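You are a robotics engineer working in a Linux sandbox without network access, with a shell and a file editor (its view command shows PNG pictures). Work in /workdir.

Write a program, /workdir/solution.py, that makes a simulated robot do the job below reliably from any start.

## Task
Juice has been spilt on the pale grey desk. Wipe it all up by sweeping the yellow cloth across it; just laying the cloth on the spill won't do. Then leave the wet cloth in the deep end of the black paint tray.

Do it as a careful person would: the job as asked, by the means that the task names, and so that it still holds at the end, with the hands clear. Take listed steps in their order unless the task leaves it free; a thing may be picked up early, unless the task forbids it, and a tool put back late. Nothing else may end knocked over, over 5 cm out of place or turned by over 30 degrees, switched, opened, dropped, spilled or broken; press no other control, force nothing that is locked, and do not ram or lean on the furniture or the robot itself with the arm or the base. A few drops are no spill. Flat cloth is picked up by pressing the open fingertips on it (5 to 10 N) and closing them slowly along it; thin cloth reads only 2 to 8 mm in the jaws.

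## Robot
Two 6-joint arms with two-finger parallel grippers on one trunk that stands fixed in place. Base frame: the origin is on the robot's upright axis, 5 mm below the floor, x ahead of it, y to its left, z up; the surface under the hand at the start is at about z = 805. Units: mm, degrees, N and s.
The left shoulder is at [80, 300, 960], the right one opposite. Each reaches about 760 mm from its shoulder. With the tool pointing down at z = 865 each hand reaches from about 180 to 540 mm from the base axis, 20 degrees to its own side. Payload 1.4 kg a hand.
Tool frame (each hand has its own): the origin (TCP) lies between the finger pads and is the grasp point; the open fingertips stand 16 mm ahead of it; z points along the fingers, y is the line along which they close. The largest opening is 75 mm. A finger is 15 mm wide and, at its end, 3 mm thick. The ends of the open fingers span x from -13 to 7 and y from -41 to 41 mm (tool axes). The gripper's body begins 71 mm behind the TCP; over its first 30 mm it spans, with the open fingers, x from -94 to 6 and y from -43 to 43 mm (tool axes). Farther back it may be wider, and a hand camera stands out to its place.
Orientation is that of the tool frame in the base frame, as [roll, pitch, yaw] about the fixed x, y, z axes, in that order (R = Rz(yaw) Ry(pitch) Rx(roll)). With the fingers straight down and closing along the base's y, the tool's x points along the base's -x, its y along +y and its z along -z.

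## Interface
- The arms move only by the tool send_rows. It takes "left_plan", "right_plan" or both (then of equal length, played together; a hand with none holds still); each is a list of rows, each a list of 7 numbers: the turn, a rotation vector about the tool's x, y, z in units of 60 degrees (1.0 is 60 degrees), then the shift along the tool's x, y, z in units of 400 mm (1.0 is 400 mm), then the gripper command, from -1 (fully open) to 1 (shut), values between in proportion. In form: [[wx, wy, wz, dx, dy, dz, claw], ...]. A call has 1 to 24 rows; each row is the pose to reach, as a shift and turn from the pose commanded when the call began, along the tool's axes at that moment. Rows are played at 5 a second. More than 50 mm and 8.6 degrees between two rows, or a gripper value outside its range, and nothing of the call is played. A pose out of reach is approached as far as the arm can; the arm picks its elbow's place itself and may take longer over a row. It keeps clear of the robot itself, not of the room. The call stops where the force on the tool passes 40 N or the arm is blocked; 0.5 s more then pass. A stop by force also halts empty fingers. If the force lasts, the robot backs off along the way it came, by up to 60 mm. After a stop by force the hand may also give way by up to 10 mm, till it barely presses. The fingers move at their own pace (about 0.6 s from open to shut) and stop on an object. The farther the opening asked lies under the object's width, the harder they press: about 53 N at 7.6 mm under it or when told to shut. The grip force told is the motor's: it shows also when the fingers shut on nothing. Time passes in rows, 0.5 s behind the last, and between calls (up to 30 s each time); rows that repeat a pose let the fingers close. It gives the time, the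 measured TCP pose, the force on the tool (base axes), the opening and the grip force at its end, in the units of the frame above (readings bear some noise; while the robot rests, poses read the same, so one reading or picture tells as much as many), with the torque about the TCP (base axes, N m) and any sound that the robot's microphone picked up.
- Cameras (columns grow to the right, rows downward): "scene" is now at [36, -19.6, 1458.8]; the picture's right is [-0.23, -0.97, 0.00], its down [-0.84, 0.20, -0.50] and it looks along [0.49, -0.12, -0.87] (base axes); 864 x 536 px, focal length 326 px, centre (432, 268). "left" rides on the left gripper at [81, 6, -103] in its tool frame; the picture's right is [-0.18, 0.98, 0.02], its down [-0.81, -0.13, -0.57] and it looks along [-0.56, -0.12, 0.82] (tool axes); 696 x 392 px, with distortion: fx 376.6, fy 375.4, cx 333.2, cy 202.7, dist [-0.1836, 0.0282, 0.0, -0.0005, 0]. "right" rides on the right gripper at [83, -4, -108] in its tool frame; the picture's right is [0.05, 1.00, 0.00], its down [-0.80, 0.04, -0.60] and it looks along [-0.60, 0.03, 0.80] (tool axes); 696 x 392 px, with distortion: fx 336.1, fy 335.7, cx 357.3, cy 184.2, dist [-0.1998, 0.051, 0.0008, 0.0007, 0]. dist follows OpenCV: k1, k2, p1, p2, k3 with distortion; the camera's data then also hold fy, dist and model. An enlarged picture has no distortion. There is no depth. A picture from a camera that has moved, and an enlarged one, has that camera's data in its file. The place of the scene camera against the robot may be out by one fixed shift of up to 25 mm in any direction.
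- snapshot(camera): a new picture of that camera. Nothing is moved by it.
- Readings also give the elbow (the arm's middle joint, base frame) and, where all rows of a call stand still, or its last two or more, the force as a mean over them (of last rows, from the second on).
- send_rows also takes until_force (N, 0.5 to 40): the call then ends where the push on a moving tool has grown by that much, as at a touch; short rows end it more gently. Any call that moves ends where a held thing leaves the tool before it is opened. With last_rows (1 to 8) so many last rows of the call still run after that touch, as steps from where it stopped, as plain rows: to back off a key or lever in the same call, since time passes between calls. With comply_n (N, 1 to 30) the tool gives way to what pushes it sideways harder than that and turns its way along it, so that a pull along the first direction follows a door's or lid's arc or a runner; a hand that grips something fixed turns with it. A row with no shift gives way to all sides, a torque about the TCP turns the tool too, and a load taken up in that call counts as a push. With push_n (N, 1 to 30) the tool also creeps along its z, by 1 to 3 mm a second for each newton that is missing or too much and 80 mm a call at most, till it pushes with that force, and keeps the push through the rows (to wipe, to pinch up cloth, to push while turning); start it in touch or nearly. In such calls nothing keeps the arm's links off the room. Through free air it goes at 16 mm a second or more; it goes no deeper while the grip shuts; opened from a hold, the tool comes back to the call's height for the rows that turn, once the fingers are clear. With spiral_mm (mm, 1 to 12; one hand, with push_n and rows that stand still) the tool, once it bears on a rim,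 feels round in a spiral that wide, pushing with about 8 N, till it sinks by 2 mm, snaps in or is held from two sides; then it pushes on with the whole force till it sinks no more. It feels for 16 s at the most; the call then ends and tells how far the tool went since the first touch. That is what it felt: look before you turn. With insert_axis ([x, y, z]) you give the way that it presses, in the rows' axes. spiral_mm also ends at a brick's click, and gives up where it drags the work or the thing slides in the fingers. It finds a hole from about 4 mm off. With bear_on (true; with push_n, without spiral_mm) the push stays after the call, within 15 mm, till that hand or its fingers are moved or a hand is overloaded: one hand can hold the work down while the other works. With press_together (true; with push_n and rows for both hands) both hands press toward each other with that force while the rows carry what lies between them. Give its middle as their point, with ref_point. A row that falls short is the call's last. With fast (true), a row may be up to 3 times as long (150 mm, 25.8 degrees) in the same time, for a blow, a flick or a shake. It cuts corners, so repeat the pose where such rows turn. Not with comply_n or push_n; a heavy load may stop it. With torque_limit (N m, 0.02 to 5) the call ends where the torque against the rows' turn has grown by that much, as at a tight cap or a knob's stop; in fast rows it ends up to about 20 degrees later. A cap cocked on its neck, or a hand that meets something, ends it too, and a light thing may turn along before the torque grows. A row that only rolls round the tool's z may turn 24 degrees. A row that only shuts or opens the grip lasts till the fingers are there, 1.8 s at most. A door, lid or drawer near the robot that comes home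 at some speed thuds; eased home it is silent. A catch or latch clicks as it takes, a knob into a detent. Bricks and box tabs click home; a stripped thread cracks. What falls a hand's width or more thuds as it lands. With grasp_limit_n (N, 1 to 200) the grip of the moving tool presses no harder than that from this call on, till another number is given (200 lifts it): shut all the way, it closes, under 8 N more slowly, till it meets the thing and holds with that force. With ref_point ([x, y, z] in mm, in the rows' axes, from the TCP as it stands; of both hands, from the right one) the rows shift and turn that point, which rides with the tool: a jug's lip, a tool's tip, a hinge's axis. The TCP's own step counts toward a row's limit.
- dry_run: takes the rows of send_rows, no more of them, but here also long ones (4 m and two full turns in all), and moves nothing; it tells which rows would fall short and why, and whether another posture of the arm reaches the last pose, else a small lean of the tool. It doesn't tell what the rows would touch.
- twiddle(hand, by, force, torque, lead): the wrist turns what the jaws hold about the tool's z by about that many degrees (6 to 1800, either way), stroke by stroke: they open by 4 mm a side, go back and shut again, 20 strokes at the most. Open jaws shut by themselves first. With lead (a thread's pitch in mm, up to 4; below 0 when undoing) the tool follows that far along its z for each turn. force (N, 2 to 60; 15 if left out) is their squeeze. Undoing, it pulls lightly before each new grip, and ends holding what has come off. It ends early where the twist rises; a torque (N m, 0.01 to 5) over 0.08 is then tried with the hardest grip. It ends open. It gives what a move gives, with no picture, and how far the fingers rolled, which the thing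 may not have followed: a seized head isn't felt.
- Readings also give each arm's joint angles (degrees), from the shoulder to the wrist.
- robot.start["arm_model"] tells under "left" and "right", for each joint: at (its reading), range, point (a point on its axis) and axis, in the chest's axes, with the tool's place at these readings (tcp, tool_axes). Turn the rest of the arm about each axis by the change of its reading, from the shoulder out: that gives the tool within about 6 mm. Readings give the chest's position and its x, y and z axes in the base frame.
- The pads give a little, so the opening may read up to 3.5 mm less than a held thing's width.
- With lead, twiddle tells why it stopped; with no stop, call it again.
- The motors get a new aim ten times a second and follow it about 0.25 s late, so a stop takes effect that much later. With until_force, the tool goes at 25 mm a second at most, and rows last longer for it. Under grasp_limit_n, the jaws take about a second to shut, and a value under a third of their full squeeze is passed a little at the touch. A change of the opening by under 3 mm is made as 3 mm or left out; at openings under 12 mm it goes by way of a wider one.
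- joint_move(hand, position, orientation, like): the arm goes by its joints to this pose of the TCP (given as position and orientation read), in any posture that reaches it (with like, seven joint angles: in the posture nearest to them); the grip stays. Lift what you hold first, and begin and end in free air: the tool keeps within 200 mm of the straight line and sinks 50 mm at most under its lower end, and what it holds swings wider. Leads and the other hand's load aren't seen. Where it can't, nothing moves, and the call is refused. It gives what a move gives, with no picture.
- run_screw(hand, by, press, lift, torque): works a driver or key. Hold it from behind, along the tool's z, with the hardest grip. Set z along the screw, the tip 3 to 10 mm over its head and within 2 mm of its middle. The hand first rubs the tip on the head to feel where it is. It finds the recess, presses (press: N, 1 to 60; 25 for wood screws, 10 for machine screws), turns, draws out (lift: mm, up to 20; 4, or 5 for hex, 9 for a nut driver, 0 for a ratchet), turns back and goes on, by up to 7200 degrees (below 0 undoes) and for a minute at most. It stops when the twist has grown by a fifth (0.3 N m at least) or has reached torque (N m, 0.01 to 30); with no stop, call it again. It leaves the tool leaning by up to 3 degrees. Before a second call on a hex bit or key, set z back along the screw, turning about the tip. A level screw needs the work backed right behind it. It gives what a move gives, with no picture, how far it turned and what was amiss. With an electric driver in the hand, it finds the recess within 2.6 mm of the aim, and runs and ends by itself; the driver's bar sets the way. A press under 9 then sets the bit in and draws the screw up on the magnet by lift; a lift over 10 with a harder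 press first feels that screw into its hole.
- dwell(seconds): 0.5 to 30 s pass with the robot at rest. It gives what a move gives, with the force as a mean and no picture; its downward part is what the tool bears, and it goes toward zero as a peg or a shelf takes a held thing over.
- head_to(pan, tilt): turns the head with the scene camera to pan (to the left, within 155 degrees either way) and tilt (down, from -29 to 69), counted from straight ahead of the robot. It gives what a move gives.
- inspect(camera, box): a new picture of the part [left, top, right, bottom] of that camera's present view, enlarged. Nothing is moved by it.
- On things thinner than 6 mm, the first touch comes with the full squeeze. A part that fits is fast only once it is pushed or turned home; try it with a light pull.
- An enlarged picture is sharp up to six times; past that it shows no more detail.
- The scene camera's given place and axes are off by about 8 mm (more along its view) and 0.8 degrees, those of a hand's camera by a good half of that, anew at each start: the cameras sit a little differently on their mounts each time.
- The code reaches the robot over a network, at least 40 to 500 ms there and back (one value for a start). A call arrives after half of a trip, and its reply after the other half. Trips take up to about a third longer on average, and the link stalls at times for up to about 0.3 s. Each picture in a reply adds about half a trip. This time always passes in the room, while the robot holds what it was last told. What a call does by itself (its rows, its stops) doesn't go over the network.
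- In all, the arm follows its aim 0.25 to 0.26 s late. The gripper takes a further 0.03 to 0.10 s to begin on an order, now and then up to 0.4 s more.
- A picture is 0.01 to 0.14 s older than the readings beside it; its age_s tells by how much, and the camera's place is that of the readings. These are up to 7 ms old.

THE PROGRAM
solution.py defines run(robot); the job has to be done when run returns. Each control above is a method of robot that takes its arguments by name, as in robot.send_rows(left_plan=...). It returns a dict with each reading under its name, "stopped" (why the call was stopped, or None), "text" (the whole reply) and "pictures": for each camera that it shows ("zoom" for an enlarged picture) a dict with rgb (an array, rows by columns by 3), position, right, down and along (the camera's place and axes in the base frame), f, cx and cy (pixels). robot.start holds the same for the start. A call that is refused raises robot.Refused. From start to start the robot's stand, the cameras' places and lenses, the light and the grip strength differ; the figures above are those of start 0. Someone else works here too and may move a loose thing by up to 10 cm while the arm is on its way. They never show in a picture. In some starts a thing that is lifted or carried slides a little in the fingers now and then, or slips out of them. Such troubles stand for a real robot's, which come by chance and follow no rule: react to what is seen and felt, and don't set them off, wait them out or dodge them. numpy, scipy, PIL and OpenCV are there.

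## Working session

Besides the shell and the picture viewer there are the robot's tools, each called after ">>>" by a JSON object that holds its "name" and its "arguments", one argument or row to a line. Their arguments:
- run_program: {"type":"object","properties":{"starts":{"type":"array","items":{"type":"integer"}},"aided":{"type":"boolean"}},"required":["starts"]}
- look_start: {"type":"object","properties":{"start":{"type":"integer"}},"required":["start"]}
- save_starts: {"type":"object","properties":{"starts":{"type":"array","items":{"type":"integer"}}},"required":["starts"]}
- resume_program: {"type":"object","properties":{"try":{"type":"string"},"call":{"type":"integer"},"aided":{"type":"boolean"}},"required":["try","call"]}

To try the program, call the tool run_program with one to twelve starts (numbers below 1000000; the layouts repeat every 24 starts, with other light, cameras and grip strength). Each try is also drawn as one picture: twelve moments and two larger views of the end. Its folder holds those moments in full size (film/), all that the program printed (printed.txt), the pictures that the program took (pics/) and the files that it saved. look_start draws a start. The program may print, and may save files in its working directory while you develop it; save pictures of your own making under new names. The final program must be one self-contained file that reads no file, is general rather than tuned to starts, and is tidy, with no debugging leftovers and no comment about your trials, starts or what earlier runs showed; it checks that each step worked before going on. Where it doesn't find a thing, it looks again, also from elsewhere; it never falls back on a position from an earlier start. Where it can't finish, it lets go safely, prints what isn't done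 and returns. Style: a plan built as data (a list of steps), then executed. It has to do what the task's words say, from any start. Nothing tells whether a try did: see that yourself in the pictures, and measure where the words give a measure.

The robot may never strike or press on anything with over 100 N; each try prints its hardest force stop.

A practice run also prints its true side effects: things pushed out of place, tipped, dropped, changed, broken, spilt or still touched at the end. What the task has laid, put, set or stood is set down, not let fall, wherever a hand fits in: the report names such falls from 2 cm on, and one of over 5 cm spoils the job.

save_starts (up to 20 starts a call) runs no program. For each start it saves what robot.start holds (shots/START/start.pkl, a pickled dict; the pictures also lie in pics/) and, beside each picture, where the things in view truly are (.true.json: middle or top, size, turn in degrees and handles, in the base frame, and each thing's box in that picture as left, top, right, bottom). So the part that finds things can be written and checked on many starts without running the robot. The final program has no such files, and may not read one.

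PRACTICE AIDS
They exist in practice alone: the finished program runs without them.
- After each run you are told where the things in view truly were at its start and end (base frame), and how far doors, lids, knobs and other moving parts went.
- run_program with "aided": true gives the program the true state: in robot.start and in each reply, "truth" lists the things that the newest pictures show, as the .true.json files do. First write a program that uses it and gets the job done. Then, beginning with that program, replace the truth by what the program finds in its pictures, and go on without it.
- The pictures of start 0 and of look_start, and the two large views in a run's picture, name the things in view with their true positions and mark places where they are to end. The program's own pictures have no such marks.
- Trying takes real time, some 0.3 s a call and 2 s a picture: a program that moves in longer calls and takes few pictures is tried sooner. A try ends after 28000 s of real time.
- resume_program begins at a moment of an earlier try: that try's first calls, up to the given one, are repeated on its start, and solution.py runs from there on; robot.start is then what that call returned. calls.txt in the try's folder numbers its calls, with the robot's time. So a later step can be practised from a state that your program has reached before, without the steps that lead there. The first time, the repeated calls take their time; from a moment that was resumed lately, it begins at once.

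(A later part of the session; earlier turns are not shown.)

View /workdir/view/a.png

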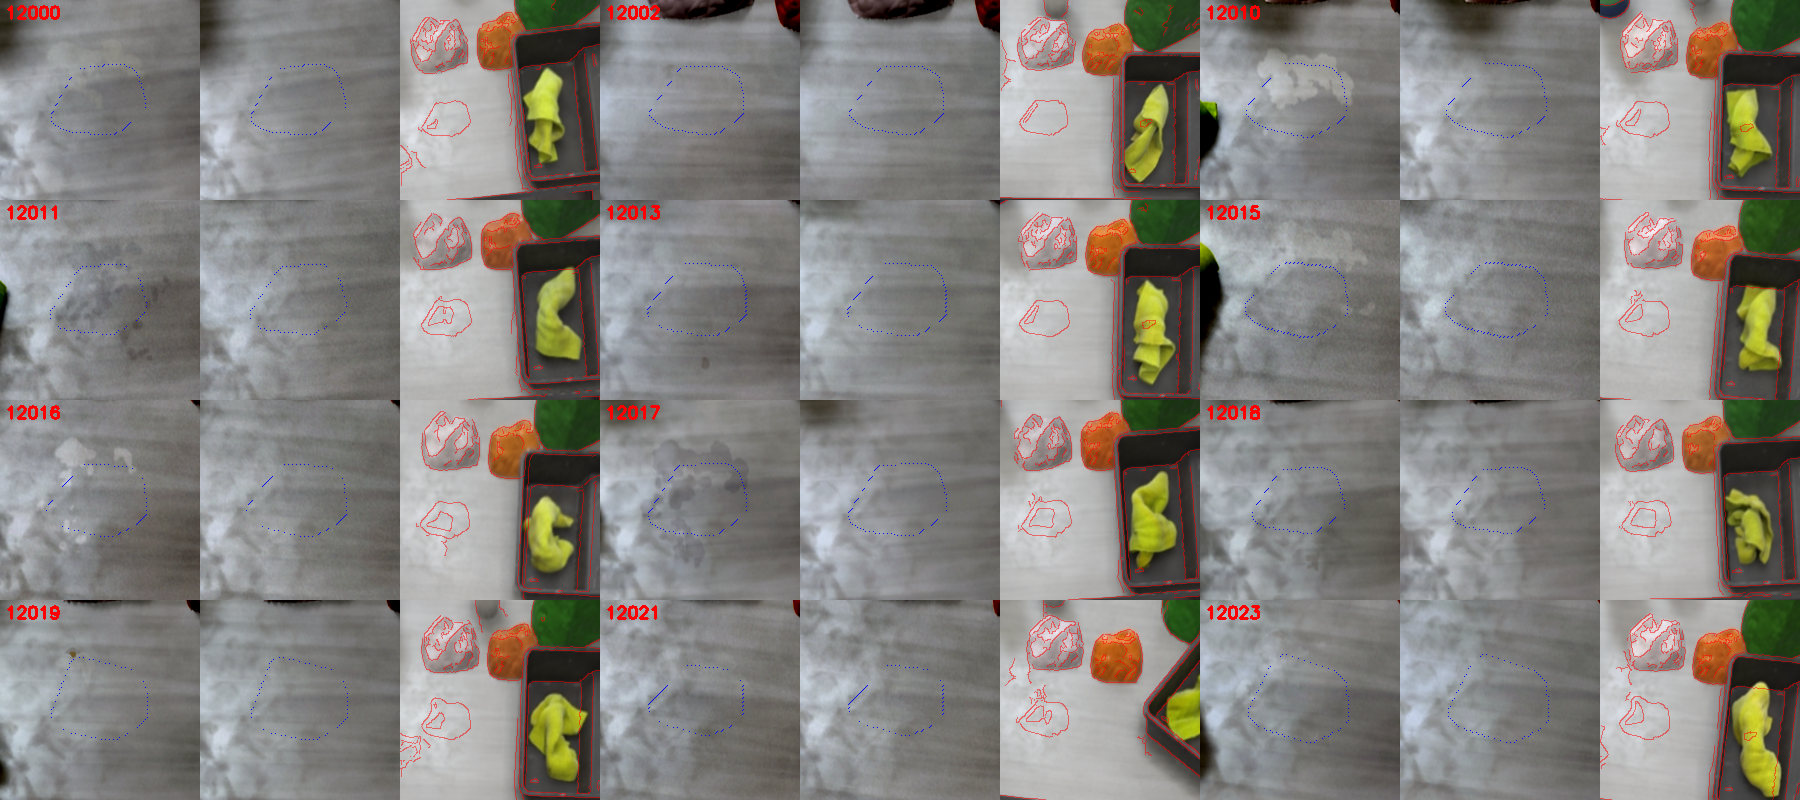

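View /workdir/runs/020_start12021/film.png

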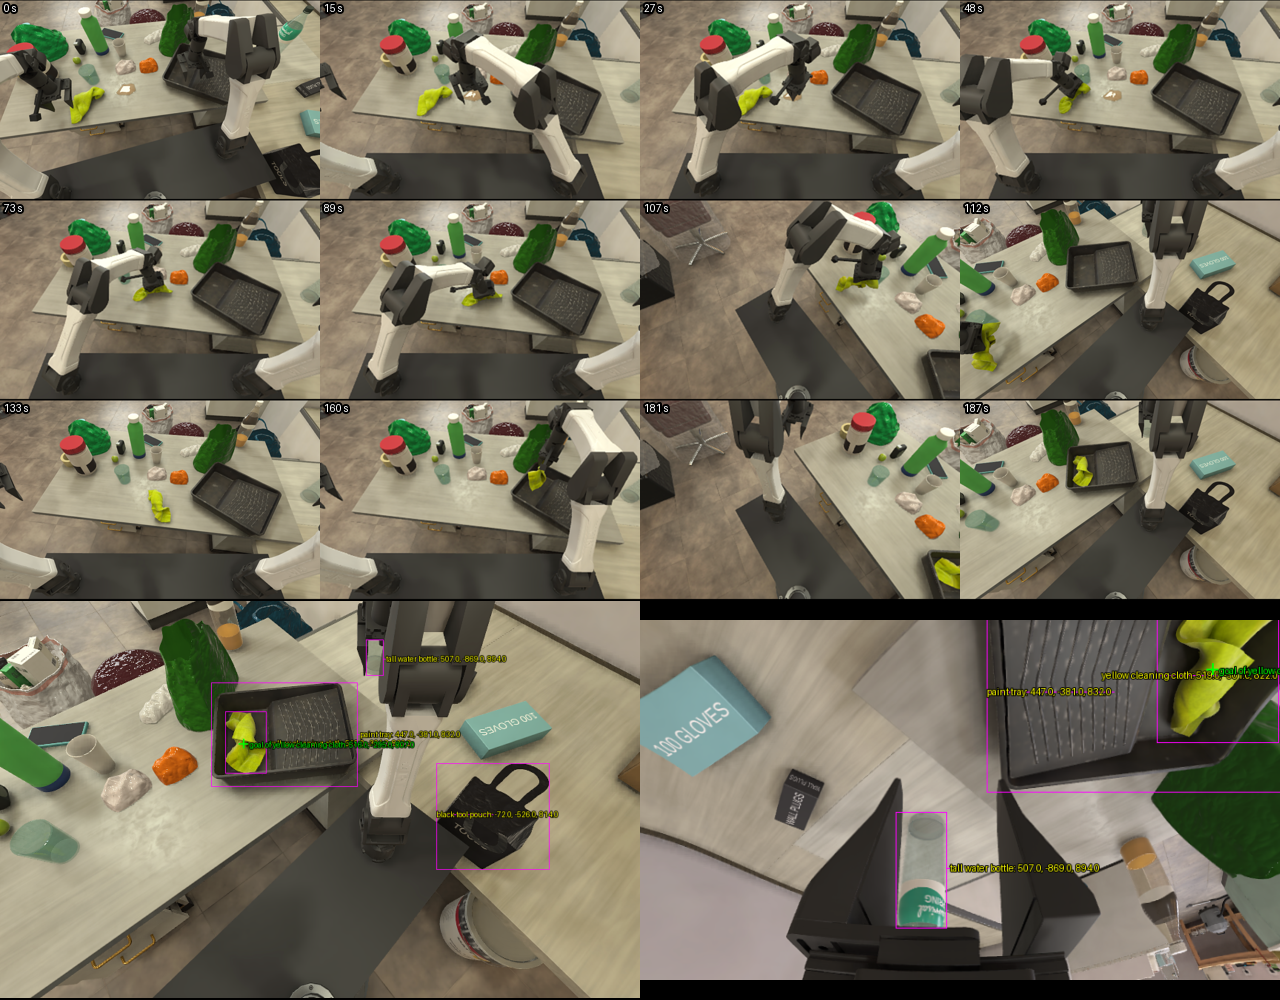

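>>> {"name": "run_program", "arguments": {
  "starts": [4,28]
}}

```text
start 4: the simulator could not run this start; take another

start 28: the simulator could not run this start; take another
```

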